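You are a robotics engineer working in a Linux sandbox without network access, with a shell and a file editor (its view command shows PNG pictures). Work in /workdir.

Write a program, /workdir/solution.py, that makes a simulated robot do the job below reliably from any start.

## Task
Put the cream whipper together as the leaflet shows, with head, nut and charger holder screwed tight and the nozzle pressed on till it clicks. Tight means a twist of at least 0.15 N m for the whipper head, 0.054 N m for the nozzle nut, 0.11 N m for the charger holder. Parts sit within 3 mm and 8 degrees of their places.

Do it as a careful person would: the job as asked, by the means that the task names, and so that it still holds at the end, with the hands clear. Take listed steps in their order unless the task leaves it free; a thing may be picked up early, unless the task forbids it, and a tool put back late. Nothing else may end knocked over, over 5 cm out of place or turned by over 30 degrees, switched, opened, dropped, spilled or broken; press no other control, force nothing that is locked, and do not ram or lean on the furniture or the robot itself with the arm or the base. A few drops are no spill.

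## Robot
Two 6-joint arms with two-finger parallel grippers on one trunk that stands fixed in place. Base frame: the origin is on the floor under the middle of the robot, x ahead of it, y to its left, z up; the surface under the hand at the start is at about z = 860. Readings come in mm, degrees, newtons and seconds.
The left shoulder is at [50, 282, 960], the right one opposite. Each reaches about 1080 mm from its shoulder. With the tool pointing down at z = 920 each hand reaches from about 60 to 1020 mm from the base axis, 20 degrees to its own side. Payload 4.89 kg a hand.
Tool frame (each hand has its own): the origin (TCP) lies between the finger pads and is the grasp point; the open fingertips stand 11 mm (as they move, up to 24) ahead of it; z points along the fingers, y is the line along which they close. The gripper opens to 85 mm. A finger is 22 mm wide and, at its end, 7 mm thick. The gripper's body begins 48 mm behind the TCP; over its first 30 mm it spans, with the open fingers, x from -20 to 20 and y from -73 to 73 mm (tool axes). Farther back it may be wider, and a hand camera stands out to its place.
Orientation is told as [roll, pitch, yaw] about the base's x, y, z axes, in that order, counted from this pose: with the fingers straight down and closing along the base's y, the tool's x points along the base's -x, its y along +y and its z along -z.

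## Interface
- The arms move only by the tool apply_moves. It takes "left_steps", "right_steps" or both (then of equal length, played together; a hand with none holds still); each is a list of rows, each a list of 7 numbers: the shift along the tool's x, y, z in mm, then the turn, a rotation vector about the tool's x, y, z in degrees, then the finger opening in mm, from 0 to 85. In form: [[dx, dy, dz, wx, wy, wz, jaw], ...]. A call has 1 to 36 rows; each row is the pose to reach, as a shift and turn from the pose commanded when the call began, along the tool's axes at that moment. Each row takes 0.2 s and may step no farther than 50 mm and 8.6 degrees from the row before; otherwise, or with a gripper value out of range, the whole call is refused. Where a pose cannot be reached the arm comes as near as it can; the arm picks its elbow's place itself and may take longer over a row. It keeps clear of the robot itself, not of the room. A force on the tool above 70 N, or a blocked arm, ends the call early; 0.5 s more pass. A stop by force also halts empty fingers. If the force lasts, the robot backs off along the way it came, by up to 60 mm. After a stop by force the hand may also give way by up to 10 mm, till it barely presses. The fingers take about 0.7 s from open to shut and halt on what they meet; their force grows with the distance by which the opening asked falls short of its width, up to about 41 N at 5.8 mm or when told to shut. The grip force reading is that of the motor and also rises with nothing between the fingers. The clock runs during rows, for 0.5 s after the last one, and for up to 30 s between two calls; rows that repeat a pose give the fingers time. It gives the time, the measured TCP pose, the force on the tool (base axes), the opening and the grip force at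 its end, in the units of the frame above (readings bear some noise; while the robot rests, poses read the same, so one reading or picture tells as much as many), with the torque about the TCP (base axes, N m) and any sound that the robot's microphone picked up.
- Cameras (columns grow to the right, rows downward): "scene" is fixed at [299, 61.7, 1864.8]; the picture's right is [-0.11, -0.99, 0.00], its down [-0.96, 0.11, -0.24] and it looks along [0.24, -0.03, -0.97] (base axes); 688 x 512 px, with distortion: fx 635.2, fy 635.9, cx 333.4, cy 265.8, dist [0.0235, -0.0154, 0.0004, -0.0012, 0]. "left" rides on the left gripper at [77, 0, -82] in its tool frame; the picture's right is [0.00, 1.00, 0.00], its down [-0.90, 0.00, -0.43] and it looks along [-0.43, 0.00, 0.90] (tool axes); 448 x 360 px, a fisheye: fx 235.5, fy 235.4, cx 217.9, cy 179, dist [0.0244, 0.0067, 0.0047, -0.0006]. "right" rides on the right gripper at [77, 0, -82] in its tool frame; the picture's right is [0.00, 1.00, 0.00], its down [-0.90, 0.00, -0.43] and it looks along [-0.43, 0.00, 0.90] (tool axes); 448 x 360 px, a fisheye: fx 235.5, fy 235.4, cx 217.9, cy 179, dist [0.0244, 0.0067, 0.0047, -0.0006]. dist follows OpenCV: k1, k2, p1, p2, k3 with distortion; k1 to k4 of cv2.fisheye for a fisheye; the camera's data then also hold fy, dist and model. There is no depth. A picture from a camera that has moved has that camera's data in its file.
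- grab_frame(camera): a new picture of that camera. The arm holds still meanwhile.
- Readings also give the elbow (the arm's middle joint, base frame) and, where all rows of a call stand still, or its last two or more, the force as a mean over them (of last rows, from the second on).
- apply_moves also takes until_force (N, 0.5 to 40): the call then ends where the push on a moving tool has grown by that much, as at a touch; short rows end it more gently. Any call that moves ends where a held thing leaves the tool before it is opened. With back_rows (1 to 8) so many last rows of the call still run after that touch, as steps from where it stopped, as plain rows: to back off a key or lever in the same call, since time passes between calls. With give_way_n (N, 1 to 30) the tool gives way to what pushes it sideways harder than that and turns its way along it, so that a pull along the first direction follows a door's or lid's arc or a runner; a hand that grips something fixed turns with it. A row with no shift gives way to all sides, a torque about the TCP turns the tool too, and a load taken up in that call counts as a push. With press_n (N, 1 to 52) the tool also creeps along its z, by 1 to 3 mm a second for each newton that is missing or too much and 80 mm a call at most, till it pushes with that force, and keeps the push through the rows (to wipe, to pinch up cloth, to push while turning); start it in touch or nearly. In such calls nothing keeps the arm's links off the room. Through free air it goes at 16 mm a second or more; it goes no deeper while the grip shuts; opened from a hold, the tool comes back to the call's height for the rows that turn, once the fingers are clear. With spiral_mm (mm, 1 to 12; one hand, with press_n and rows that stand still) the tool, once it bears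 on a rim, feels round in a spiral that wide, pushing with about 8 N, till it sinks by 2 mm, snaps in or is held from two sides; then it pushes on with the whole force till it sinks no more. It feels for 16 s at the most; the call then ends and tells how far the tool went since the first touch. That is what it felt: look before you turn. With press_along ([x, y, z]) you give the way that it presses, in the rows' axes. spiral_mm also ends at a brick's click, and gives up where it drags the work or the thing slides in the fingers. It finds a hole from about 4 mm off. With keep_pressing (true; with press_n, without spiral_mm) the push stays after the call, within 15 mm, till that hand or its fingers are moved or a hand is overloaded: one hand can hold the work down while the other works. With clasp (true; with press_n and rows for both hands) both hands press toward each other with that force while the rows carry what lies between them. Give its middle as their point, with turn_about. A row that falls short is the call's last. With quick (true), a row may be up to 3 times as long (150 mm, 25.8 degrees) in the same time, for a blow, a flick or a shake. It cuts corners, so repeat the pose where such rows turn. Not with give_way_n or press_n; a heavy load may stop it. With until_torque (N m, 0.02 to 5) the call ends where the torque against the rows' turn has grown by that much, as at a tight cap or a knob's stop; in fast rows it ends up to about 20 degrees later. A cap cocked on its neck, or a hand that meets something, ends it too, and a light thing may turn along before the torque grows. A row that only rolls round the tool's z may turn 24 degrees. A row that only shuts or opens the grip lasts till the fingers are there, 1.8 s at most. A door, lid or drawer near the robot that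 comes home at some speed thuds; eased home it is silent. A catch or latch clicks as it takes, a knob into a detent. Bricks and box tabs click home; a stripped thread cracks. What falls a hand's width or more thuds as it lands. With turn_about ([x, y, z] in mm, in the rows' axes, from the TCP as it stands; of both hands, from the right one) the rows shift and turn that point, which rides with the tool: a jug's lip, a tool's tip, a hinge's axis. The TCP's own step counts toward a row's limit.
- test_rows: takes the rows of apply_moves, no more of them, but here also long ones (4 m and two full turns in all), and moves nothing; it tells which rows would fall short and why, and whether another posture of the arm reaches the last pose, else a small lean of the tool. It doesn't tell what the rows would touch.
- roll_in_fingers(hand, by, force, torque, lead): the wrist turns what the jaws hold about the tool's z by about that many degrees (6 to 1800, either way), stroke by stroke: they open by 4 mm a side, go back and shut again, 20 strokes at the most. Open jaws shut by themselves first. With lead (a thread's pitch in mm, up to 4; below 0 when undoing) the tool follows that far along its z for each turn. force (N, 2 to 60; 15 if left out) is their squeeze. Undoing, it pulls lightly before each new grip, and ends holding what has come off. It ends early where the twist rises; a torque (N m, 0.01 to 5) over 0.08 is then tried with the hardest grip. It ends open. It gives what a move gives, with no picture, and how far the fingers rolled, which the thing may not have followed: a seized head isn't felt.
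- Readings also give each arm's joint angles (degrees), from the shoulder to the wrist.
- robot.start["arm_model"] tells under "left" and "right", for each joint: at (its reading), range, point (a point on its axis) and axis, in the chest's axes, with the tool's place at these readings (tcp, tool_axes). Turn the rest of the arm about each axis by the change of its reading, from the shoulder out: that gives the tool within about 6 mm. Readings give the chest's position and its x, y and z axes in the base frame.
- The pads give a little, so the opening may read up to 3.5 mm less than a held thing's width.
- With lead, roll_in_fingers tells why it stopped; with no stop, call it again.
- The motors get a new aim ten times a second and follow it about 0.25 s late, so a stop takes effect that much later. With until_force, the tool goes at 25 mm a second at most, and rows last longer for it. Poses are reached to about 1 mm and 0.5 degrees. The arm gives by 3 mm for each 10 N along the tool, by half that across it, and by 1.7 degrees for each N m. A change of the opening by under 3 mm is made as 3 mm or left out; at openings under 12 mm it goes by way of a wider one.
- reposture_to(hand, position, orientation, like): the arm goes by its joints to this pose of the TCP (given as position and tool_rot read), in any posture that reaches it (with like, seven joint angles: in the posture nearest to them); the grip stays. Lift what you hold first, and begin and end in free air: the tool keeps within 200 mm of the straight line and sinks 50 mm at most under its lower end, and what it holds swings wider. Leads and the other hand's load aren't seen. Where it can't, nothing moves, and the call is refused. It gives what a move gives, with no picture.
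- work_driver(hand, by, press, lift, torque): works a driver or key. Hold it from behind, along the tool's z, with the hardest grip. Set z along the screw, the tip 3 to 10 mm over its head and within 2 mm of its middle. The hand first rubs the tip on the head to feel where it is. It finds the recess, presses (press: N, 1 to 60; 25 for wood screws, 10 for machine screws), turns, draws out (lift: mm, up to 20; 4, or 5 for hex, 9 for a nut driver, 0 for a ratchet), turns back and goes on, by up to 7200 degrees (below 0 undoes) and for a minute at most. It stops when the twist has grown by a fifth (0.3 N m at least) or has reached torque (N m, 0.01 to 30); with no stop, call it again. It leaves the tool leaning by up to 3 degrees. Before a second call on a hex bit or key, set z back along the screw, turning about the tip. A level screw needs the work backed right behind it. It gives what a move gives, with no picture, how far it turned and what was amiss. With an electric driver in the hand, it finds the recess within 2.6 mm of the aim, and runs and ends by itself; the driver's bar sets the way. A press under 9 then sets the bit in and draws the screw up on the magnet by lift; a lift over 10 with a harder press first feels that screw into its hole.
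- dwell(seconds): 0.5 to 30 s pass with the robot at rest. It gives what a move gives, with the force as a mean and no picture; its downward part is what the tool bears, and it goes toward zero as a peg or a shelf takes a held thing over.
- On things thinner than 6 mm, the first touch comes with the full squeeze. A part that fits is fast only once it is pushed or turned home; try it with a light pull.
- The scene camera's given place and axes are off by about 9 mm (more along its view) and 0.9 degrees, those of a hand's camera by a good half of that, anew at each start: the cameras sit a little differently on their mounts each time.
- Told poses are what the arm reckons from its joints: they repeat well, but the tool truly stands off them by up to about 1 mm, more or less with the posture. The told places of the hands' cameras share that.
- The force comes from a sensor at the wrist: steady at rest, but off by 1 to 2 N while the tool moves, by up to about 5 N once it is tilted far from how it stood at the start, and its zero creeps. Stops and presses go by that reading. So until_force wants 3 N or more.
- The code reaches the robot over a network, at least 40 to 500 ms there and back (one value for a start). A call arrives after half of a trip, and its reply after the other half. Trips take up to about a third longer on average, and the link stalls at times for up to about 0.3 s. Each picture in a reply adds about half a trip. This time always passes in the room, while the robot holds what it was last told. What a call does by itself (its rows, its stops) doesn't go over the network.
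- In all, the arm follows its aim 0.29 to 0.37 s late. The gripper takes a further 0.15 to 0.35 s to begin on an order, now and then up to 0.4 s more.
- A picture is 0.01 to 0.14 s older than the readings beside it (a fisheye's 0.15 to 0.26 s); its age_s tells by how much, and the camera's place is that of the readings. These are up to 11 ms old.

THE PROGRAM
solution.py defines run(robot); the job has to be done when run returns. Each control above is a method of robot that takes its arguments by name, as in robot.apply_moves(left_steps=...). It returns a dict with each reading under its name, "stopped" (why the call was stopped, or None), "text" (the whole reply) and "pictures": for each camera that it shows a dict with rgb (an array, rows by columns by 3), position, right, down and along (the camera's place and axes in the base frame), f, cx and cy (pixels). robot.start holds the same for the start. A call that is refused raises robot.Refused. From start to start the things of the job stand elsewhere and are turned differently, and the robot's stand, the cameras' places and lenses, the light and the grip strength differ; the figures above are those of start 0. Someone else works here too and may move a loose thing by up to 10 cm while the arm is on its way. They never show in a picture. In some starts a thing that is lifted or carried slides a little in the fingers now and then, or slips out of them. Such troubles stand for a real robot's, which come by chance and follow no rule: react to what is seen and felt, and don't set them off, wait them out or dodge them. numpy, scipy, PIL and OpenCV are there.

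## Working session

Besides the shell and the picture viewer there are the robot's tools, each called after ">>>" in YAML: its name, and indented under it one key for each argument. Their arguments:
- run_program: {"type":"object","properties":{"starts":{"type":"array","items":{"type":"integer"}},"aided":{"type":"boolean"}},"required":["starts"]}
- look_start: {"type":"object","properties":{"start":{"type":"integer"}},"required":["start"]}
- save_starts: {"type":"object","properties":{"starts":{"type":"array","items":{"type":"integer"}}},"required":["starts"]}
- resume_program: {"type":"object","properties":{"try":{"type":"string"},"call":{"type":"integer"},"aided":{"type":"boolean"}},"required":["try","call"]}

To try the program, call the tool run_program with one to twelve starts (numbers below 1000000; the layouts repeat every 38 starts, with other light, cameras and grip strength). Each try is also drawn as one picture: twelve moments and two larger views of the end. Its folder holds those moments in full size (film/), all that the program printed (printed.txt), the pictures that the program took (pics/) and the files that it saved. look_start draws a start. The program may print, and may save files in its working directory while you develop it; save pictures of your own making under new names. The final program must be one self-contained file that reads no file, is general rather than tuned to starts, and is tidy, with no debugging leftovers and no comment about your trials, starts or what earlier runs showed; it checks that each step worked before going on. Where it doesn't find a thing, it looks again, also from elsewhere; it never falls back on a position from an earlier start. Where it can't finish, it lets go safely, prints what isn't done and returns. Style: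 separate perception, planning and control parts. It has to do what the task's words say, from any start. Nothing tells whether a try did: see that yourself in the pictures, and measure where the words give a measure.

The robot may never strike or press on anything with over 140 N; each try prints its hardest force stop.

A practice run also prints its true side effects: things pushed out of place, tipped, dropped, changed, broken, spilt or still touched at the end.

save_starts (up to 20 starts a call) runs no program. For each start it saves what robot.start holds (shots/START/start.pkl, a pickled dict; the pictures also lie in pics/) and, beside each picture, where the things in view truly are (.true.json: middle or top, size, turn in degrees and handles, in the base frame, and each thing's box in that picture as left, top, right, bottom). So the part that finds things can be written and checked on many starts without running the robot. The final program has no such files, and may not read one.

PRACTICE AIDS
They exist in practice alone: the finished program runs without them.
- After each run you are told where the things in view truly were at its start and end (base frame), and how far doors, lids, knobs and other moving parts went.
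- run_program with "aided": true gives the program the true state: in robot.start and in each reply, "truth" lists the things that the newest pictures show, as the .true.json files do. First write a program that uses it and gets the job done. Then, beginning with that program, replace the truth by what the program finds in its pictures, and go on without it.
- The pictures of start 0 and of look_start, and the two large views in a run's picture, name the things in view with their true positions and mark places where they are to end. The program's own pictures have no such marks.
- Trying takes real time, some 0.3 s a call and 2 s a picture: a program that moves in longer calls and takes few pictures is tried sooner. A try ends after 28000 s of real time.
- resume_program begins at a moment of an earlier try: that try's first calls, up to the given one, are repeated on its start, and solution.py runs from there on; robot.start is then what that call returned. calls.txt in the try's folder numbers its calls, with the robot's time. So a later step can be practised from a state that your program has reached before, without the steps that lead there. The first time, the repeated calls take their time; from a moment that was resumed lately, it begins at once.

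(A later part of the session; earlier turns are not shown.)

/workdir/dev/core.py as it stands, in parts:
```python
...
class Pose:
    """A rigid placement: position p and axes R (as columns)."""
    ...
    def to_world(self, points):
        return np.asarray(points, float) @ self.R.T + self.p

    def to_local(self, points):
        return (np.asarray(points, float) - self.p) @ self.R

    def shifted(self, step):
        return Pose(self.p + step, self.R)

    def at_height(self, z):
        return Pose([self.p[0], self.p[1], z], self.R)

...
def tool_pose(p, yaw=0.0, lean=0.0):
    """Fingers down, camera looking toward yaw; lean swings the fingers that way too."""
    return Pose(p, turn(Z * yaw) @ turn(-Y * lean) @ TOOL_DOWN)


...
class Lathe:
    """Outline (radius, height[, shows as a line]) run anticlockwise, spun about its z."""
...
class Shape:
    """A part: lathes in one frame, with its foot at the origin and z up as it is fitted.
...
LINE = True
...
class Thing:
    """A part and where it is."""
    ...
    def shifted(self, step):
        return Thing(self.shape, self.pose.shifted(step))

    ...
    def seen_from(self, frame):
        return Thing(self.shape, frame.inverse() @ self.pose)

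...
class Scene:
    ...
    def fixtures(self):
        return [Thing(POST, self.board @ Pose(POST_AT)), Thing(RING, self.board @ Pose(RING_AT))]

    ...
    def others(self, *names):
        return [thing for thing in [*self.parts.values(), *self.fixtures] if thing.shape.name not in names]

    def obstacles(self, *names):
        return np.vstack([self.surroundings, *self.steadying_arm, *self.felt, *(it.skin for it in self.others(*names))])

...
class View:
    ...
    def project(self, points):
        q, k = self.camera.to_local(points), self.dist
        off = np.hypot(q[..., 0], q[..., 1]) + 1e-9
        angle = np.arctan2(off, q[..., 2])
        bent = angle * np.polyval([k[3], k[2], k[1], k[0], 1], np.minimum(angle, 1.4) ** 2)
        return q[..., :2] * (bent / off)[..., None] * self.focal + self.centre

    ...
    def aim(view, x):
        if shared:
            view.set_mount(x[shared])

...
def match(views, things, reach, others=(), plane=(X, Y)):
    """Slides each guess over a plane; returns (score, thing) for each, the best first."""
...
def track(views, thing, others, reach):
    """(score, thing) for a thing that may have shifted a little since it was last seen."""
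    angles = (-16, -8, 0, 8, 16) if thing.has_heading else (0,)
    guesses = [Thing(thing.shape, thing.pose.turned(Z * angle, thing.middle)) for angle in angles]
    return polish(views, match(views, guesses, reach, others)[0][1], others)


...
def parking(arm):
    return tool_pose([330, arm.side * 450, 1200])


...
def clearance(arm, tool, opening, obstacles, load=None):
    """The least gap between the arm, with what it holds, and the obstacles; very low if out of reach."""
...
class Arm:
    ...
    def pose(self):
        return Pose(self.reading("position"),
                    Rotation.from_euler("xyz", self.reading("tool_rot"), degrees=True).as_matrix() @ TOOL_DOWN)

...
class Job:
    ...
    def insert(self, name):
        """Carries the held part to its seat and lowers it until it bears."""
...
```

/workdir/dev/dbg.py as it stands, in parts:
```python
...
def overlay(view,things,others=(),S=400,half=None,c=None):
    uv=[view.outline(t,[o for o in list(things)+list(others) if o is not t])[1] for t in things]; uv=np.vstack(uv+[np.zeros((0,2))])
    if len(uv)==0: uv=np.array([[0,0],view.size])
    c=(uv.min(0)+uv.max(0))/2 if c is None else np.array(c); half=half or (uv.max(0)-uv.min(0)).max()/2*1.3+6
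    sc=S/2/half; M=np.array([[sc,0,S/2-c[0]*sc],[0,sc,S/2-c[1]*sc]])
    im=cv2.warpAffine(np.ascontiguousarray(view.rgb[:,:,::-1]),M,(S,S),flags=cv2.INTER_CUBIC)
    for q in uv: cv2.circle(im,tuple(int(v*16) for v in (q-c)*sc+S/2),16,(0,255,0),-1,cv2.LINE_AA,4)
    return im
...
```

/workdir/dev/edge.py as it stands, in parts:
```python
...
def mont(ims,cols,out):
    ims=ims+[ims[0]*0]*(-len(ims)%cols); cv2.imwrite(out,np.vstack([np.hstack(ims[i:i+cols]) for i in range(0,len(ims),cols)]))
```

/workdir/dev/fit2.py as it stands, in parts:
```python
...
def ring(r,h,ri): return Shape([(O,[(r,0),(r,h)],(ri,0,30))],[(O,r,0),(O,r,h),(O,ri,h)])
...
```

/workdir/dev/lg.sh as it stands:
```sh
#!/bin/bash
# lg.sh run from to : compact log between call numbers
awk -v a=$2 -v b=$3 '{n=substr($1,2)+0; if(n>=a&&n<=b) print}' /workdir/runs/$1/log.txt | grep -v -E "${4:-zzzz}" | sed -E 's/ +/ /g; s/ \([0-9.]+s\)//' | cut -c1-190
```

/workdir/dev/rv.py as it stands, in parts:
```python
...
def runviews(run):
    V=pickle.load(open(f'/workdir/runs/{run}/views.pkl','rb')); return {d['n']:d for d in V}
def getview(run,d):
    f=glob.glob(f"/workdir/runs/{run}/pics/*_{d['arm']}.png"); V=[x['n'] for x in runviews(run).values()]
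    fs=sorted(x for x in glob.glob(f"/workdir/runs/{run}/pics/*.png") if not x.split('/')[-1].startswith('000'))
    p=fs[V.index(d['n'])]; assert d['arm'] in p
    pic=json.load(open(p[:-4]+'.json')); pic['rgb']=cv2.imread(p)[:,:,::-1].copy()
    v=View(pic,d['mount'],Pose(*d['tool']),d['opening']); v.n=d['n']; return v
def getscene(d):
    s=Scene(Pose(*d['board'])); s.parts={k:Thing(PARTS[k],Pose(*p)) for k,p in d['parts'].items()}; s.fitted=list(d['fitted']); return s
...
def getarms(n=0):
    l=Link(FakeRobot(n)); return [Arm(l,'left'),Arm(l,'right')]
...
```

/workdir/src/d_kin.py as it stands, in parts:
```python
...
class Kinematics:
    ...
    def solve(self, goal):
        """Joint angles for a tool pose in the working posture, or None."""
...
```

```bash
cd /workdir && dev/lg.sh 036_start51 536 556 'search 6 .* (holder|charger)'; echo; grep -E 'INJ|!! |> fit' runs/036_start82/log.txt | cut -c1-100 | tail -12
```

```text
[538 1184] find_whipper 6 0.41 head [549.3 8.9 997. ] yaw171 tilt0.0 | true d[ 0.1 -0. ] z[997.0, 1041.0] tilt0
[538 1184] search 6 0.79 nozzle [497.1 -43.2 880.6] az-130 | true d[ 0.1 -0.6] z[869.0, 892.0] tilt90
[538 1184] > handle nozzle
[538 1184] plan_handling nozzle right merit 9.4 [474.4 -70.5 899.5] yaw50 ax[ 0.32 0.38 -0.87] -> [434.8 182.2 907.5] yaw135 ax[ 0.61 -0.61 -0.5 ]
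[539 1192] mv r 1 [475.4, 11.6, 1116.7] -3.2 F [-0.2, -0.2, -0.2] Tz -0.01 w 70.9 
[545 1204] recognise [541, 543, 545] 0.38 nozzle [483.8 -57.6 872. ] yaw0 tilt0.0 | true d[-1.2 -0.6] z[869.0, 892.0] tilt90
[545 1204] recognise [541, 543, 545] 0.64 nozzle [497.4 -42.3 880.6] az-130 | true d[0.4 0.3] z[869.0, 892.0] tilt90
[545 1204] plan_handling nozzle right merit 9.4 [474.7 -69.6 899.5] yaw50 ax[ 0.32 0.38 -0.87] -> [434.8 182.2 907.5] yaw135 ax[ 0.61 -0.61 -0.5 ]
[546 1208] mv r 1 [485.5, -57.9, 1033.8] 150.0 F [-0.2, -0.4, 0.5] Tz -0.01 w 28.8 
[548 1212] track [548] 0.56 nozzle [497.3 -42.5 880.6] az-130 | true d[0.3 0.1] z[869.0, 892.0] tilt90
[549 1214] mv r 7 until_for=6 [474.7, -69.9, 900.3] 50.7 F [-1.7, -1.6, 0.7] Tz 0.01 w 28.8 
[550 1216] mv r 1 [474.8, -70.0, 900.3] 50.4 F [-1.7, -1.3, 0.6] Tz -0.01 w 15.8 
[551 1218] > set_down
[551 1218] !! in set_down the right arm finds no free way
[551 1218] !! in handle the right arm finds no free way
[551 1218] > free_hands
[552 1220] > set_down
[554 1225] mv r 16 until_for=3.0 [475.0, -69.9, 900.2] 50.4 F [-1.3, -0.7, 0.9] Tz -0.03 w 15.8 stopped in row 13 (right hand): the force on 
[556 1227] mv r 1 [474.9, -69.8, 900.2] 50.2 F [-0.7, -1.0, 0.1] Tz 0.03 w 29.5 

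[146 334] !! in insert the head has slipped out
[161 358] > fit gasket
[274 678] > fit nut
[310 770]    INJECTED DROP nut [520.4, -7.8, 1071.7]
[311 772] !! in insert the nut has slipped out
[460 1140] > fit nozzle
[475 1184] !! in handle the jaws did not close on the nozzle as they should
[488 1220] !! in handle the fingers met something on the way down
[508 1269] !! in handle the left arm finds no free way
[510 1274] !! in survey the left arm finds no free way
[512 1280] !! in survey the left arm finds no free way
[514 1285] !! in survey the left arm finds no free way
```

```bash
cd /workdir && cat dev/rv.py dev/ed.py; sed -n 1,60p dev/pt.py; cat dev/dbg.py
```

```text
exec(open('/workdir/dev/off.py').read())
def runviews(run):
    V=pickle.load(open(f'/workdir/runs/{run}/views.pkl','rb')); return {d['n']:d for d in V}
def getview(run,d):
    f=glob.glob(f"/workdir/runs/{run}/pics/*_{d['arm']}.png"); V=[x['n'] for x in runviews(run).values()]
    fs=sorted(x for x in glob.glob(f"/workdir/runs/{run}/pics/*.png") if not x.split('/')[-1].startswith('000'))
    p=fs[V.index(d['n'])]; assert d['arm'] in p
    pic=json.load(open(p[:-4]+'.json')); pic['rgb']=cv2.imread(p)[:,:,::-1].copy()
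    v=View(pic,d['mount'],Pose(*d['tool']),d['opening']); v.n=d['n']; return v
def getscene(d):
    s=Scene(Pose(*d['board'])); s.parts={k:Thing(PARTS[k],Pose(*p)) for k,p in d['parts'].items()}; s.fitted=list(d['fitted']); return s
def getload(d): return d['load'] and Thing(PARTS[d['load'][0]],Pose(*d['load'][1:]))
class FakeRobot:
    def __init__(s,n): s.start=pickle.load(open(f'/workdir/shots/{n%38}/start.pkl','rb'))
def getarms(n=0):
    l=Link(FakeRobot(n)); return [Arm(l,'left'),Arm(l,'right')]
def ps(p): return p and f"{np.round(p.p,1)} yaw{bearing(-p.R[:,0]):.0f} ax{np.round(p.axis,2)}"
def truescene(n,rng=None):
    T=starttruth(n); rng=rng or np.random.default_rng(n); s=Scene(find_board(startviews(n)))
    for k,N in NAMES.items():
        if N not in T: continue
        t=T[N]; p=np.array([*t['centre'][:2],872. if t['centre'][2]-PARTS[k].height/2>866 or k in('nut','nozzle','holder') else 860])
        if k in('nut','nozzle','holder'): s.parts[k]=lying(PARTS[k],p,rng.uniform(0,360))
        elif k=='head': s.parts[k]=Thing(HEAD,upright(p-8*heading(t['yaw']+90),t['yaw']))
        else: s.parts[k]=Thing(PARTS[k],upright(p+Z*18*(k=='gasket')))
    return s
def sub(p,old,new):
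    p='/workdir/src/'+p if '/' not in p else p
    s=open(p).read(); assert s.count(old)==1,(p,old,s.count(old)); open(p,'w').write(s.replace(old,new))
def between(p,a,b,new):
    p='/workdir/src/'+p if '/' not in p else p
    s=open(p).read(); i=s.index(a); j=s.index(b,i) if b else len(s); open(p,'w').write(s[:i]+new+s[j:])
exec(open('/workdir/dev/rv.py').read())
def sim(n,seed):
    rng=np.random.default_rng(seed); s=truescene(n,rng); arms=getarms(n); out=[]
    if len(s.parts)<8: return 'incomplete'
    def at(arm,p): arm.aim=p; arm.link.readings[arm.name+'_joint angles']=np.insert(arm.kinematics.solve(p),2,0)
    if seed>=100:
        for k in('tube','charger'): s.parts[k]=lying(PARTS[k],s.parts[k].pose.p,rng.uniform(0,360))
    for name in at_the_edge(s)[:1]+['-']+list(SEATS):
        if name=='-': out.append('|'); continue
        tag=name[:3]+':'
        try:
            for _ in range(5):
                p=plan_handling(arms,s,name); arm=p.arm; th=s.remove(name); arm.load=th.seen_from(p.grasp); arm.link.readings[arm.name+'_grip_width']=GRIPS[name].width; at(arm,p.grasp.shifted(Z*20))
                if p.release is None:
                    goal=plan_insertion(arm,s).shifted(Z*(SEATS[name].entry+14)); a=plan_ascent(arm,s,goal)
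                    tag+=f'P{p.merit:.0f}'+('' if th.standing else 'L')
                    if a is not None:
                        tag+=f'^{max(w.p[2] for w in route(arm,s,a))-p.grasp.p[2]:.0f}@{flat_distance(arm.load.carried_by(a).middle,s.parts["bottle"].pose.p):.0f}'; at(arm,a)
                    route(arm,s,goal); arm.load=None; s.parts[name]=Thing(PARTS[name],upright([0,0,0],rng.uniform(0,360))); s.seat(name)
                    if name in THREADS: q=plan_steadying(arms,s,name); tag+=f'S{q.merit:.0f}' if q else 'S!!'
                    break
                route(arm,s,p.release.shifted(Z*20)); s.parts[name]=arm.load.carried_by(p.release); arm.load=None; tag+='E' if s.parts[name].standing else f'R{p.merit:.0f}'
                if '|' not in out: break
        except Setback as e: tag+='!!'+str(e); arm.load=None; s.seat(name)
        out.append(tag)
    return ' '.join(out)
for n in range(int(sys.argv[1]),int(sys.argv[2])):
    t=time.time(); print(n,sim(n,n+int(sys.argv[3])),f'{time.time()-t:.0f}s',flush=True)
import pickle
np.set_printoptions(precision=2,suppress=True,linewidth=200)
NAMES={'bottle':'whipper bottle','tube':'measuring tube','gasket':'head gasket','head':'whipper head','nut':'nozzle nut','nozzle':'piping nozzle','charger':'gas charger','holder':'charger holder'}
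def show(a,tag=''):
    l=a.link.readings; h=a.name
    print(f"{tag:10s} t{l['clock']}",l[h+'_position'],l[h+'_tool_rot'],'F',l[h+'_ft_force'],'T',l[h+'_ft_torque'],'w',l[h+'_grip_width'],l[h+'_grasp_force'],'|',(l['stopped'] or '')[:38],*[x[:150] for x in l['text'].split('\n') if not x.startswith(('left','right','chest','clock','stopped'))])
def tr(link,name):
    for t in link.readings.get('truth') or []:
        if t['name']==NAMES[name]: return t
def ptruth(link,*names):
    for n in names:
        t=tr(link,n); print('   truth',n,t and (t['centre'],t['yaw'],t['tilt'],t['foot_top_z']))
def overlay(view,things,others=(),S=400,half=None,c=None):
    uv=[view.outline(t,[o for o in list(things)+list(others) if o is not t])[1] for t in things]; uv=np.vstack(uv+[np.zeros((0,2))])
    if len(uv)==0: uv=np.array([[0,0],view.size])
    c=(uv.min(0)+uv.max(0))/2 if c is None else np.array(c); half=half or (uv.max(0)-uv.min(0)).max()/2*1.3+6
    sc=S/2/half; M=np.array([[sc,0,S/2-c[0]*sc],[0,sc,S/2-c[1]*sc]])
    im=cv2.warpAffine(np.ascontiguousarray(view.rgb[:,:,::-1]),M,(S,S),flags=cv2.INTER_CUBIC)
    for q in uv: cv2.circle(im,tuple(int(v*16) for v in (q-c)*sc+S/2),16,(0,255,0),-1,cv2.LINE_AA,4)
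    return im
def mont(ims,cols,out):
    ims=list(ims)+[ims[0]*0]*(-len(ims)%cols); cv2.imwrite(out,np.vstack([np.hstack(ims[i:i+cols]) for i in range(0,len(ims),cols)]))
```

```bash
cd /workdir && dev/lg.sh 036_start82 460 516 'search 6 .* (holder|charger)'; cat > /tmp/a.py <<'EOF'
exec(open('/workdir/dev/rv.py').read())
run='036_start82'; V=runviews(run); ims=[]
for n in [k for k in V if 460<k<510][:12]:
    d=V[n]; v=getview(run,d); s=getscene(d); t=s.parts['nozzle']
    ims.append(overlay(v,[t,s.fixtures[1]],S=300,half=55,c=v.project(t.middle)))
mont(ims,4,'/tmp/a.png')
EOF
python3 /tmp/a.py
```

```text
[460 1140] > fit nozzle
[460 1140] > handle nozzle
[460 1140] plan_handling nozzle left merit 1.7 [618.6 -10.1 898.1] yaw-55 ax[-0.33 0.47 -0.82] -> [ 570.3 -124.6 898.1] yaw46 ax[-0.4 -0.41 -0.82]
[461 1145] mv l 1 [330.5, 450.7, 1200.7] 0.1 F [-0.9, 0.0, -0.4] Tz 0.07 w 69.9 
[470 1168] recognise [466, 468, 470] 0.43 nozzle [609.5 3.3 872. ] yaw0 tilt0.0 | true d[ 0.5 -0.7] z[870.0, 890.0] tilt90
[470 1168] recognise [466, 468, 470] 0.70 nozzle [624.5 14.7 880.6] az-144 | true d[ 0.4 -0.4] z[870.0, 890.0] tilt90
[470 1168] plan_handling nozzle left merit 1.2 [619.4 -10.1 898.1] yaw-54 ax[-0.34 0.46 -0.82] -> [ 546.7 -148.9 898.1] yaw-134 ax[ 0.4 0.41 -0.82]
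[471 1173] mv l 1 [608.3, 3.6, 1034.9] 90.1 F [-1.2, 0.1, 0.2] Tz 0.07 w 52.0 
[473 1179] track [473] 0.71 nozzle [624.5 14.8 880.6] az-144 | true d[ 0.3 -0.3] z[870.0, 890.0] tilt90
[474 1182] mv l 7 until_for=6 [619.5, -10.2, 898.4] -53.9 F [-0.9, 0.1, 0.4] Tz 0.0 w 52.0 
[475 1184] TRUTH piping nozzle [609.0, 4.0, 880.0] -> [604.0, 5.0, 882.0] tilt 100
[475 1184] mv l 1 [619.7, -10.7, 899.8] -54.0 F [-0.2, -1.8, 4.9] Tz 0.03 w 28.3 
[475 1184] !! in handle the jaws did not close on the nozzle as they should
[475 1184] > free_hands
[476 1186] TRUTH piping nozzle [604.0, 5.0, 882.0] -> [604.0, 8.0, 880.0] tilt 90
[476 1186] mv l 1 [619.6, -10.8, 899.8] -54.0 F [-0.7, 0.1, -0.2] Tz -0.01 w 40.8 
[477 1188] > handle nozzle
[477 1188] plan_handling nozzle left merit 1.2 [619.4 -10.1 898.1] yaw-54 ax[-0.34 0.46 -0.82] -> [ 570.3 -124.6 898.1] yaw46 ax[-0.4 -0.41 -0.82]
[478 1194] mv l 1 [619.6, -10.0, 942.7] -54.0 F [-0.9, 0.2, 0.5] Tz -0.01 w 69.9 
[484 1208] recognise [480, 482, 484] 0.42 nozzle [612.9 13.5 872. ] yaw0 tilt0.0 | true d[8.9 5.5] z[869.0, 892.0] tilt90
[484 1208] recognise [480, 482, 484] 0.71 nozzle [619.9 17.6 880.6] az-150 | true d[-0.4 0.4] z[869.0, 892.0] tilt90
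[484 1208] plan_handling nozzle left merit 4.5 [613.8 14.2 897.3] yaw30 ax[ 0. 0. -1.] -> [ 550.3 -145.2 897.3] yaw-134 ax[ 0. 0. -1.]
[485 1213] mv l 1 [609.4, 3.2, 1034.2] 90.0 F [-1.0, 0.4, -0.1] Tz 0.06 w 28.9 
[487 1216] track [487] 0.66 nozzle [619.5 16.9 880.6] az-151 | true d[-0.9 -0.1] z[869.0, 892.0] tilt90
[488 1220] mv l 9 until_for=6 [614.0, 14.3, 900.6] 29.8 F [-0.5, 0.6, -0.1] Tz 0.08 w 28.9 stopped in row 9 (left hand): the force on th
[488 1220] !! in handle the fingers met something on the way down
[488 1220] > free_hands
[489 1222] > handle nozzle
[489 1222] plan_handling nozzle left merit 0.2 [610. -2.9 898.1] yaw-60 ax[-0.28 0.5 -0.82] -> [ 567.5 -127.5 898.1] yaw46 ax[-0.4 -0.41 -0.82]
[490 1228] mv l 1 [614.0, 13.8, 945.4] 29.8 F [-0.9, -0.2, -0.4] Tz 0.04 w 70.5 
[496 1238] recognise [492, 494, 496] 0.53 nozzle [601.1 6.9 872. ] yaw0 tilt0.0 | true d[-2.9 -1.1] z[869.0, 892.0] tilt90
[496 1238] recognise [492, 494, 496] 0.70 nozzle [619.8 17.4 880.6] az-151 | true d[-0.6 0.3] z[869.0, 892.0] tilt90
[496 1238] plan_handling nozzle left merit 0.4 [609.7 -3. 898.1] yaw-61 ax[-0.28 0.5 -0.82] -> [ 571.5 -136.6 898.1] yaw1 ax[-0.57 -0.01 -0.82]
[497 1243] mv l 1 [603.5, 7.9, 1034.2] -149.9 F [-0.7, 0.6, 0.0] Tz 0.08 w 51.2 
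[499 1248] track [499] 0.72 nozzle [620.2 17.3 880.6] az-151 | true d[-0.2 0.3] z[869.0, 892.0] tilt90
[500 1251] mv l 7 until_for=6 [609.8, -3.0, 898.0] -60.9 F [-0.6, -0.2, 1.0] Tz 0.01 w 51.2 
[501 1253] mv l 1 [609.9, -3.0, 898.1] -60.9 F [-0.6, 0.1, 0.5] Tz 0.03 w 38.0 
[502 1255] > set_down
[504 1262] mv l 16 until_for=3.0 [571.6, -136.1, 897.8] 1.1 F [-0.3, -0.3, 2.2] Tz 0.0 w 38.0 stopped in row 14 (left hand): the force on t
[506 1265] mv l 1 [571.6, -136.1, 897.8] 1.1 F [-0.3, -0.3, 1.5] Tz 0.02 w 52.0 
[507 1267] > handle nozzle
[507 1267] plan_handling nozzle right merit 12.6 [ 558.6 -140.8 899.3] yaw91 ax[-0.01 0.5 -0.87] -> [ 568. -153.1 895. ] yaw-60 ax[-0.43 0.75 -0.5 ]
[508 1269] mv r 1 [330.2, -450.8, 1200.0] -0.1 F [-0.1, 0.5, 0.2] Tz 0.03 w 69.9 
[508 1269] !! in handle the left arm finds no free way
[508 1269] > free_hands
[509 1273] > survey
[510 1274] !! in survey the left arm finds no free way
[510 1274] > free_hands
[511 1278] > survey
[512 1280] !! in survey the left arm finds no free way
[512 1280] > free_hands
[513 1283] > survey
[514 1285] !! in survey the left arm finds no free way
[514 1285] > free_hands
[516 1292] END ['bottle', 'tube', 'gasket', 'head', 'nut']
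```

View /tmp/a.png

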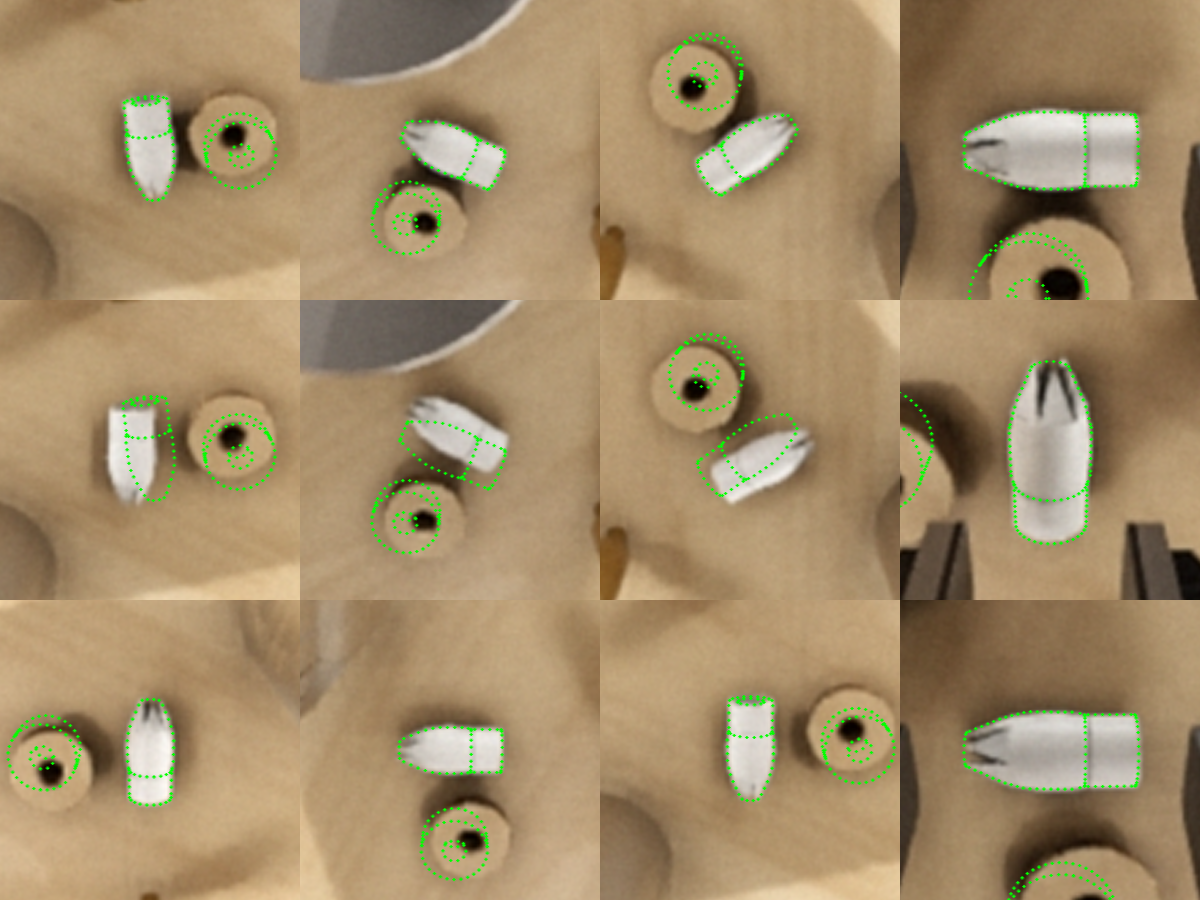

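```bash
cd /workdir && cat > /tmp/b.py <<'EOF'
exec(open('/workdir/dev/rv.py').read())
for run in sorted(glob.glob('/workdir/runs/036_*')):
    run=run.split('/')[-1]; V=runviews(run); ds=[d for d in V.values() if d['board'] is not None and d['n']>31]
    s=getscene(ds[0]); ring=s.fixtures[1]
    ds=sorted(ds,key=lambda d:np.linalg.norm(Pose(*d['tool']).to_world([0,0,60])-ring.pose.p))[:10]
    vs=[getview(run,d) for d in ds]
    best=[]
    for r in (12.5,13,13.5,14):
      TOP=Shape('top','wood',(5,12,0,0),[Lathe([(3.9,0),(r,0),(r,.2),(3.9,.2)])])
      for h in range(8,26,1):
        sc,t=match(vs,[Thing(TOP,ring.pose.shifted(Z*h))],10)[0]; best.append((round(sc,2),r,h,s.board.to_local(t.pose.p)))
    print(run,sorted(best,key=lambda b:-b[0])[0],round(s.board.yaw,1))
EOF
python3 /tmp/b.py
```

```text
036_start49 (0.5, 14, 8, array([  44.71, -133.35,    8.  ])) 0.0
036_start51 (0.58, 14, 11, array([  43.09, -132.7 ,   11.  ])) -3.0
036_start54 (0.49, 14, 11, array([  37.4 , -123.05,   11.  ])) 4.5
036_start76 (0.33, 14, 9, array([  47.8 , -130.61,    9.  ])) -10.5
036_start77 (0.55, 14, 10, array([  36.76, -130.05,   10.  ])) -2.3
036_start80 (0.52, 14, 11, array([  39.57, -119.21,   11.  ])) 8.2
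036_start82 (0.45, 14, 10, array([  41.49, -123.24,   10.  ])) 0.8
036_start83 (0.36, 13.5, 11, array([  38.74, -119.63,   11.  ])) 0.0
036_start86 (0.52, 14, 16, array([  42.22, -130.53,   16.  ])) -2.3
036_start88 (0.51, 14, 11, array([  47.01, -121.99,   11.  ])) -3.7
```

```bash
cd /workdir && cat > /tmp/b.py <<'EOF'
exec(open('/workdir/dev/rv.py').read())
ims=[]
for run in sorted(glob.glob('/workdir/runs/036_*')):
    run=run.split('/')[-1]; V=runviews(run); ds=[d for d in V.values() if d['board'] is not None and d['n']>31]
    s=getscene(ds[0]); ring=s.fixtures[1]; mounts={d['arm']:d['mount'] for d in ds}
    ds=sorted(ds,key=lambda d:np.linalg.norm(Pose(*d['tool']).to_world([0,0,60])-ring.pose.p))[:16]
    vs=[getview(run,d) for d in ds]
    best=[]
    for r in (13.5,14,14.5,15):
     for ri in (3.7,4.2):
      TOP=Shape('top','wood',(5,12,0,0),[Lathe([(ri,0),(r,0),(r,.2),(ri,.2)])])
      for h in range(8,15,1):
        sc,t=match(vs,[Thing(TOP,ring.pose.shifted(Z*h))],14)[0]; best.append((round(sc,2),r,ri,h,s.board.to_local(t.pose.p)))
    R=Shape("ring", "wood", (5, 12, 11, 11), [Lathe([(4.2, 0), (14.2, 0), (14.2, 11, LINE), (4.2, 11, LINE)])])
    sv=[getview(run,dict(d,mount=mounts.get(d['arm'],d['mount']))) for d in V.values() if d['board'] is not None and d['n']<=31]
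    sc,t=track(sv,Thing(R,ring.pose),s.others('ring'),18)
    print(run,sorted(best,key=lambda b:-b[0])[0],round(sc,2),s.board.to_local(t.pose.p))
    ims.append(overlay(vs[0],[t],S=240,half=40))
mont(ims,5,'/tmp/a.png')
EOF
python3 /tmp/b.py
```

```text
036_start49 (0.51, 15, 4.2, 9, array([  44.16, -133.08,    9.  ])) 0.47 [  42.94 -133.13    0.  ]
036_start51 (0.68, 15, 4.2, 10, array([  43.99, -130.68,   10.  ])) 0.54 [  42.39 -131.23    0.  ]
036_start54 (0.49, 15, 4.2, 11, array([  38.54, -123.14,   11.  ])) 0.55 [  38.65 -122.7     0.  ]
036_start76 (0.42, 15, 4.2, 11, array([  46.34, -129.65,   11.  ])) 0.48 [  47.4  -130.08    0.  ]
036_start77 (0.59, 15, 4.2, 11, array([  36.77, -130.05,   11.  ])) 0.51 [  36.11 -129.51    0.  ]
036_start80 (0.52, 14.5, 4.2, 10, array([  39.56, -119.24,   10.  ])) 0.48 [  39.2  -117.89    0.  ]
036_start82 (0.64, 15, 4.2, 10, array([  42.33, -124.1 ,   10.  ])) 0.51 [  40.77 -123.76    0.  ]
036_start83 (0.63, 15, 4.2, 10, array([  38.  , -116.61,   10.  ])) 0.57 [  37.94 -116.15    0.  ]
036_start86 (0.68, 15, 4.2, 12, array([  44.21, -127.65,   12.  ])) 0.57 [  45.2  -126.92    0.  ]
036_start88 (0.79, 15, 4.2, 11, array([  45.95, -122.06,   11.  ])) 0.64 [  45.18 -121.76    0.  ]
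```

View /tmp/a.png

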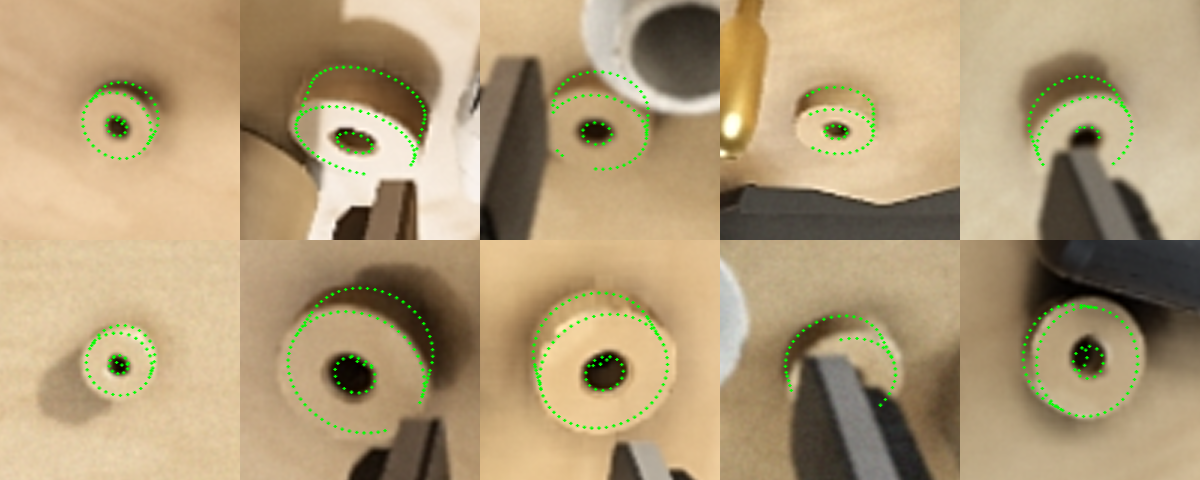

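```bash
cd /workdir && cat src/d_kin.py && cat > /tmp/c.py <<'EOF'
exec(open('/workdir/dev/rv.py').read())
def at(arm,p,w): arm.aim=p; arm.link.readings[arm.name+'_joint angles']=np.insert(arm.kinematics.solve(p),2,0); arm.link.readings[arm.name+'_grip_width']=w
def why(arm,s,goal):
    ob=s.obstacles()
    for z in range(920,1270,60):
        up,over=arm.aim.at_height(max(z,arm.aim.p[2])),goal.at_height(max(z,goal.p[2]))
        a=arm.kinematics.solve(up); b=arm.kinematics.solve(over)
        path=a is not None and b is not None and arm.kinematics.path(up,a,over,25,15)
        print(z,a,b,path and [round(clearance(arm,p,arm.opening,ob,arm.load)) for p in path])
V=runviews('036_start82'); s=getscene(V[499]); L,R=getarms(82)
at(L,tool_pose([571.6,-136.1,930],1,-35),52); s.parts.pop('nozzle'); why(L,s,parking(L))
V=runviews('036_start51'); s=getscene(V[548]); L,R=getarms(51)
g=tool_pose([474.7,-69.6,899.5],50,30); R.load=s.parts.pop('nozzle').seen_from(g); at(R,g.shifted(Z*20),16); why(R,s,tool_pose([434.8,182.2,927.5],135,-60))
EOF
python3 /tmp/c.py
```

```text
# ======================================================================================
# Planning
# ======================================================================================

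class Kinematics:
    """An arm's chain of joints, to tell what it can reach and how its wrist has to wind."""

    JOINTS = [0, 1, 3, 4, 5, 6]
    MARGIN = np.array([5, 5, 14, 5, 5, 6])

    def __init__(self, model, chest):
        self.rest = np.array(model["at"], float)[self.JOINTS]
        self.limits = np.array(model["range"], float)[self.JOINTS]
        self.points = chest.to_world(np.array(model["point"], float)[self.JOINTS])
        self.axes = unit(np.array(model["axis"], float)[self.JOINTS]) @ chest.R.T
        self.tool = chest @ Pose(model["tcp"], Rotation.from_matrix(np.transpose(model["tool_axes"])).as_matrix())

    def forward(self, angles):
        """The tool's pose, and a point on each joint's axis with that axis."""
        R, p, points, axes = np.eye(3), np.zeros(3), [], []
        for point, axis, angle in zip(self.points, self.axes, angles - self.rest):
            points.append(p + R @ point)
            axes.append(R @ axis)
            R = R @ turn(axis * angle)
            p = points[-1] - R @ point
        return Pose(p, R) @ self.tool, np.array(points), np.array(axes)

    def solve(self, goal):
        """Joint angles for a tool pose in the working posture, or None."""
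        angles = self.rest.copy()
        angles[0] += self.axes[0, 2] * wrap(bearing(goal.p - self.points[0]) - bearing(self.tool.p - self.points[0]))
        tool, _, axes = self.forward(angles)
        angles[5] += np.sign(axes[5] @ tool.axis) * turn_vector(tool.R.T @ goal.R)[2]
        for _ in range(25):
            tool, points, axes = self.forward(angles)
            error = np.concatenate([(goal.p - tool.p) / 300, cv2.Rodrigues(goal.R @ tool.R.T)[0].ravel()])
            if np.linalg.norm(error) < 1e-4:
                angles[5] = wrap(angles[5])
                inside = (angles > self.limits[:, 0] + self.MARGIN) & (angles < self.limits[:, 1] - self.MARGIN)
                return angles if inside.all() and 20 < angles[4] < 160 else None
            jacobian = np.vstack([np.cross(axes, tool.p - points).T / 300, axes.T])
            step = np.linalg.solve(jacobian.T @ jacobian + 1e-4 * np.eye(6), jacobian.T @ error)
            angles = angles + np.degrees(step * min(1.0, 0.5 / np.abs(step).max()))
        return None

    def slack(self, goal):
        """How far the joints stay from their limits and from a stretched wrist in a reachable pose."""
        angles = self.solve(goal)
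        return min((angles - self.limits[:, 0]).min(), (self.limits[:, 1] - angles).min(), 80 - abs(angles[4] - 90))

    def path(self, start, angles, goal, stride, twist):
        """Tool poses on the straight line to the goal, turned the way the joints can follow."""
        target = self.solve(goal)
        if target is None:
            return None
        slack = turn_vector(self.forward(angles)[0].R.T @ start.R)
        shares = np.linspace(0, 1, 13)
        turns = Rotation.from_matrix([self.forward(angles + s * (target - angles))[0].R for s in shares])
        fastest = np.degrees((turns[:-1].inv() * turns[1:]).magnitude()).max() * 12 + np.linalg.norm(slack)
        count = int(max(1, np.ceil(np.linalg.norm(goal.p - start.p) / stride), np.ceil(fastest / twist)))
        return [Pose(start.p + s * (goal.p - start.p),
                     self.forward(angles + s * (target - angles))[0].R @ turn((1 - s) * slack))
                for s in np.arange(1, count) / count] + [goal]

920 [31.38 59.32 30.32 59.05 72.11 27.45] [-35.89 -33.48 104.49  71.01  90.   -35.89] [51, 30, 11, -7, -13, -15, -13, -9, -12, -1, 9, 21, 33, 45, 60, 75, 88, 101, 253, 264, 275, 286, 297, 308, 319, 322, 324, 324]
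980 [31.38 60.58 20.53 50.52 72.11 27.45] [-35.89 -33.48 104.49  71.01  90.   -35.89] [53, 31, 11, -1, -7, -8, -3, -4, 8, 15, 27, 38, 48, 58, 72, 90, 106, 125, 275, 285, 294, 304, 314, 322, 323, 325, 324]
1040 None [-35.89 -33.48 104.49  71.01  90.   -35.89] False
1100 None [-35.89 -33.48 104.49  71.01  90.   -35.89] False
1160 None [-35.89 -33.48 104.49  71.01  90.   -35.89] False
1220 None [-35.89 -32.52 101.02  68.49  90.   -35.89] False
920 [ 18.97   7.48 131.55 165.36  75.07 -27.49] [ 63.35  48.75  62.74  82.86 145.27 -56.4 ] [9, -3, -7, 6, 14, 25, 35, 43, 47, 47, 26]
980 [ 18.97   0.28 127.39 154.01  75.07 -27.49] [ 63.35  46.18  59.39  76.93 145.27 -56.4 ] [17, 15, 7, 10, 19, 27, 41, 48, 39, 19, 19]
1040 [ 18.97  -4.98 121.99 143.34  75.07 -27.49] [ 63.35  44.19  53.98  69.53 145.27 -56.4 ] [18, 18, 22, 30, 37, 42, 42, 49, 32, 2, -9]
1100 [ 18.97  -8.44 115.5  133.39  75.07 -27.49] [ 63.35  43.44  46.48  61.29 145.27 -56.4 ] [42, 38, 33, 40, 46, 50, 66, 71, 33, 1, -14]
1160 [ 18.97 -10.31 108.05 124.06  75.07 -27.49] [ 63.35  44.49  35.84  51.69 145.27 -56.4 ] [251, 248, 86, 86, 196, 149, 106, 69, 32, 2, -15]
1220 [ 18.97 -10.79  99.64 115.18  75.07 -27.49] [ 63.35  49.58  17.37  38.31 145.27 -56.4 ] [306, 303, 292, 242, 192, 143, 95, 51, 13, -12, -19]
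```

```bash
cd /workdir && dev/lg.sh 036_start88 182 325 'search 6 .* (holder|charger|nozzle)|track .* tube|mv . 1 .* w (69|70|71)' | cut -c1-150 | head -75
```

```text
[182 396] TRUTH head gasket [451.0, 17.0, 1011.0] -> [449.0, 15.0, 1011.0] tilt 0
[182 396] TRUTH whipper head [461.0, 1.0, 1019.0] -> [462.0, -14.0, 1015.0] tilt 61
[184 398] mv l 9 until_for=6 [448.4, 19.9, 1050.1] 15.1 F [-0.5, -0.1, -0.1] Tz 0.01 w 70.1 stopped in row 3 (left hand): the force on th
[184 398] !! in square_up the fingers met something on the way down
[184 398] > free_hands
[185 400] TRUTH whipper head [462.0, -14.0, 1014.0] -> [454.0, -46.0, 896.0] tilt 157
[185 400] mv l 5 [448.4, 21.3, 1095.7] 15.1 F [0.2, 0.4, -0.8] Tz 0.0 w 70.1 heard: thud
[185 400] > survey
[186 402] TRUTH whipper head [454.0, -46.0, 896.0] -> [447.0, -44.0, 892.0] tilt 177
[200 416] find_whipper 6 0.47 tube [448.8 17.2 965. ] yaw-15 tilt0.0 | true d[-0.2 0.2] z[965.0, 1017.0] tilt0
[200 416] search 6 0.88 head [453.8 -47.6 914.6] az0 | true d[6.9 4.4] z[868.0, 916.0] tilt177
[200 416] search 6 0.00 None
[200 416] search 6 0.22 nut [293. 341. 869.3] az68 | true d[ 380.6 1786.4] z[-4.0, 21.0] tilt90
[200 416] > finish gasket
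[206 449] find_whipper [204, 206] 0.83 gasket [ 448.6 15.5 1008.6] yaw0 tilt0.0 | true d[-0.4 0.5] z[1009.0, 1013.0] tilt0
[206 449] gauge [204, 206] 0.86 gasket [ 448.6 15.5 1008.8] yaw-0 tilt0.3 | true d[-0.4 0.5] z[1009.0, 1013.0] tilt0
[206 449] > handle head
[206 449] !! in handle no hand gets at the head
[206 449] > free_hands
[207 452] > fit gasket
[207 452] > finish gasket
[211 459] find_whipper [209, 211] 0.84 gasket [ 448.5 15.5 1008.6] yaw0 tilt0.0 | true d[-0.5 0.5] z[1009.0, 1013.0] tilt0
[211 459] gauge [209, 211] 0.87 gasket [ 448.5 15.5 1008.7] yaw-0 tilt0.1 | true d[-0.5 0.5] z[1009.0, 1013.0] tilt0
[211 459] > handle head
[211 459] !! in handle no hand gets at the head
[211 459] > free_hands
[212 461] > survey
[225 476] find_whipper 6 0.74 gasket [ 449. 15.4 1008.6] yaw0 tilt0.0 | true d[0. 0.4] z[1009.0, 1013.0] tilt0
[225 476] search 6 0.85 head [453.4 -47.6 914.6] az0 | true d[7.5 4.4] z[868.0, 916.0] tilt177
[225 476] search 6 0.25 nut [ 614. -269.5 869.3] az103 | true d[ 694.2 1176.4] z[-4.0, 21.0] tilt90
[225 476] > fit gasket
[225 476] > finish gasket
[230 506] find_whipper [228, 230] 0.84 gasket [ 448.8 15.4 1008.6] yaw0 tilt0.0 | true d[-0.2 0.4] z[1009.0, 1013.0] tilt0
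[230 506] gauge [228, 230] 0.87 gasket [ 448.7 15.4 1008.6] yaw-0 tilt0.4 | true d[-0.2 0.4] z[1009.0, 1013.0] tilt0
[230 506] > handle head
[230 506] !! in handle no hand gets at the head
[230 506] > free_hands
[231 508] > survey
[244 523] find_whipper 6 0.81 gasket [ 448.8 15.4 1008.6] yaw0 tilt0.0 | true d[-0.2 0.4] z[1009.0, 1013.0] tilt0
[244 523] search 6 0.87 head [453.4 -47.6 914.6] az0 | true d[8.2 4.2] z[868.0, 916.0] tilt177
[244 523] search 6 0.20 nut [ 271.2 -258.1 869.3] az-148 | true d[ 343.8 1169.4] z[-4.0, 21.0] tilt90
[244 523] > fit gasket
[244 523] > finish gasket
[250 552] find_whipper [248, 250] 0.83 gasket [ 448.6 15.4 1008.6] yaw0 tilt0.0 | true d[-0.4 0.4] z[1009.0, 1013.0] tilt0
[250 552] gauge [248, 250] 0.86 gasket [ 448.6 15.4 1008.6] yaw-0 tilt0.4 | true d[-0.4 0.4] z[1009.0, 1013.0] tilt0
[250 552] > handle head
[250 552] plan_handling head right merit 5.1 [463. -56.5 906.6] yaw-43 ax[-0.63 0.59 -0.5 ] -> [ 480.8 -112.8 913.9] yaw-4 ax[ 0.5 -0.03 -0.87]
[258 569] recognise [254, 256, 258] 0.46 head [454.7 -46.3 872. ] yaw14 tilt0.0 | true d[5.8 5.5] z[868.0, 916.0] tilt177
[258 569] recognise [254, 256, 258] 0.41 head [437.2 -43.1 900.8] az-12 | true d[ 4.2 -6. ] z[868.0, 916.0] tilt177
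[258 569] recognise [254, 256, 258] 0.73 head [453.6 -47.6 914.6] az0 | true d[8. 4.3] z[868.0, 916.0] tilt177
[258 569] plan_handling head right merit 0.2 [463.7 -56. 906.6] yaw-40 ax[-0.66 0.56 -0.5 ] -> [ 480.8 -112.8 913.9] yaw-4 ax[ 0.5 -0.03 -0.87]
[260 576] track [260] 0.76 head [454.7 -48.1 914.6] az0 | true d[15.3 -1.6] z[868.0, 916.0] tilt177
[261 579] mv r 9 until_for=6 [463.7, -56.0, 906.7] -39.5 F [-1.5, 1.0, -4.0] Tz 0.05 w 70.4 
[262 581] mv r 1 [463.7, -56.1, 906.9] -39.6 F [-1.5, 1.3, -4.0] Tz 0.07 w 57.4 
[263 582] > set_down
[265 589] mv r 16 until_for=3.0 [481.2, -112.6, 928.3] -4.0 F [-0.4, 0.9, -0.5] Tz -0.07 w 57.4 stopped in row 3 (right hand): the force on t
[267 592] TRUTH whipper head [497.0, -115.0, 908.0] -> [535.0, -90.0, 892.0] tilt 177
[267 592] mv r 1 [481.1, -112.7, 928.3] -3.5 F [-0.6, 1.1, -0.2] Tz -0.09 w 72.5 
[268 593] > handle head
[268 593] plan_handling head right merit 6.4 [ 495.6 -113.7 928.3] yaw176 ax[-0.5 0.04 -0.87] -> [ 484.4 -125.8 894.1] yaw-105 ax[ 0.22 0.83 -0.5 ]
[275 607] recognise [271, 273, 275] 0.01 head [ 479.2 -114.9 872. ] yaw121 tilt0.0 | true d[-62.7 -29. ] z[868.0, 916.0] tilt177
[275 607] recognise [271, 273, 275] 0.01 head [ 500.5 -100.5 900.8] az-146 | true d[-48.5 -16.8] z[868.0, 916.0] tilt177
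[275 607] recognise [271, 273, 275] 0.01 head [ 480.6 -109. 914.6] az0 | true d[-54.4 -11. ] z[868.0, 916.0] tilt177
[275 607] !! in handle the head is no longer where it was
[275 607] > free_hands
[276 612] > survey
[290 632] find_whipper 6 0.82 gasket [ 448.7 15.6 1008.6] yaw0 tilt0.0 | true d[-0.3 0.6] z[1009.0, 1013.0] tilt0
[290 632] search 6 0.87 head [532.4 -81.8 914.6] az0 | true d[0.3 0.7] z[868.0, 916.0] tilt177
[290 632] search 6 0.33 nut [635.5 134.2 869.3] az-109 | true d[ 714.6 1556.6] z[-4.0, 21.0] tilt90
[290 632] > fit gasket
[290 632] > finish gasket
[294 660] find_whipper [292, 294] 0.82 gasket [ 448.5 15.5 1008.6] yaw0 tilt0.0 | true d[-0.5 0.5] z[1009.0, 1013.0] tilt0
[294 660] gauge [292, 294] 0.85 gasket [ 448.5 15.5 1008.6] yaw-0 tilt0.4 | true d[-0.5 0.5] z[1009.0, 1013.0] tilt0
[294 660] > handle head
[294 660] plan_handling head right merit 5.0 [530.3 -94.8 906.6] yaw-99 ax[ 0.14 0.85 -0.5 ] -> [ 480.8 -112.8 913.9] yaw-4 ax[ 0.5 -0.03 -0.87]
```

```bash
cd /workdir && grep -E 'nut|INJ|> fit|bring' runs/036_start88/log.txt | sed -E 's/ +/ /g' | cut -c1-170 | head -24; grep -l 'on the floor' runs/*/*.txt 2>/dev/null | head; ls runs/036_start88
```

```text
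[29 48] search 12 0.57 nut [ 315.4 -332.8 872. ] yaw0 tilt0.0 | true d[-0.6 0.2] z[872.0, 891.0] tilt90 (1.3s)
[29 48] > bring_in
[29 48] > fit tube
[44 90] TRUTH nozzle nut [316.0, -333.0, 881.0] -> [-64.0, -1403.0, 16.0] tilt 67
[45 92] TRUTH nozzle nut [-64.0, -1403.0, 16.0] -> [-83.0, -1434.0, 9.0] tilt 90
[47 95] INJECTED DROP tube [488.3, 88.7, 1088.6]
[63 113] search 6 0.25 nut [633.2 120.6 869.3] az-110 | true d[ 711.9 1543.1] z[-4.0, 21.0] tilt90 (2.3s)
[93 194] > fit gasket
[129 253] > fit head
[145 292] INJECTED DROP head [449.5, 19.6, 1057.8]
[160 312] search 6 0.29 nut [629.8 84.4 869.3] az-103 | true d[ 709.9 1506.4] z[-4.0, 21.0] tilt90 (2.6s)
[160 312] > fit gasket
[180 368] search 6 0.29 nut [603.6 177.3 881.3] az83 | true d[ 688.1 1623.5] z[-4.0, 21.0] tilt90 (1.2s)
[200 416] search 6 0.22 nut [293. 341. 869.3] az68 | true d[ 380.6 1786.4] z[-4.0, 21.0] tilt90 (2.0s)
[207 452] > fit gasket
[225 476] search 6 0.25 nut [ 614. -269.5 869.3] az103 | true d[ 694.2 1176.4] z[-4.0, 21.0] tilt90 (2.3s)
[225 476] > fit gasket
[244 523] search 6 0.20 nut [ 271.2 -258.1 869.3] az-148 | true d[ 343.8 1169.4] z[-4.0, 21.0] tilt90 (2.3s)
[244 523] > fit gasket
[290 632] search 6 0.33 nut [635.5 134.2 869.3] az-109 | true d[ 714.6 1556.6] z[-4.0, 21.0] tilt90 (2.2s)
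[290 632] > fit gasket
calls.txt
film
film.png
log.txt
pics
printed.txt
solution.py
views.pkl
```

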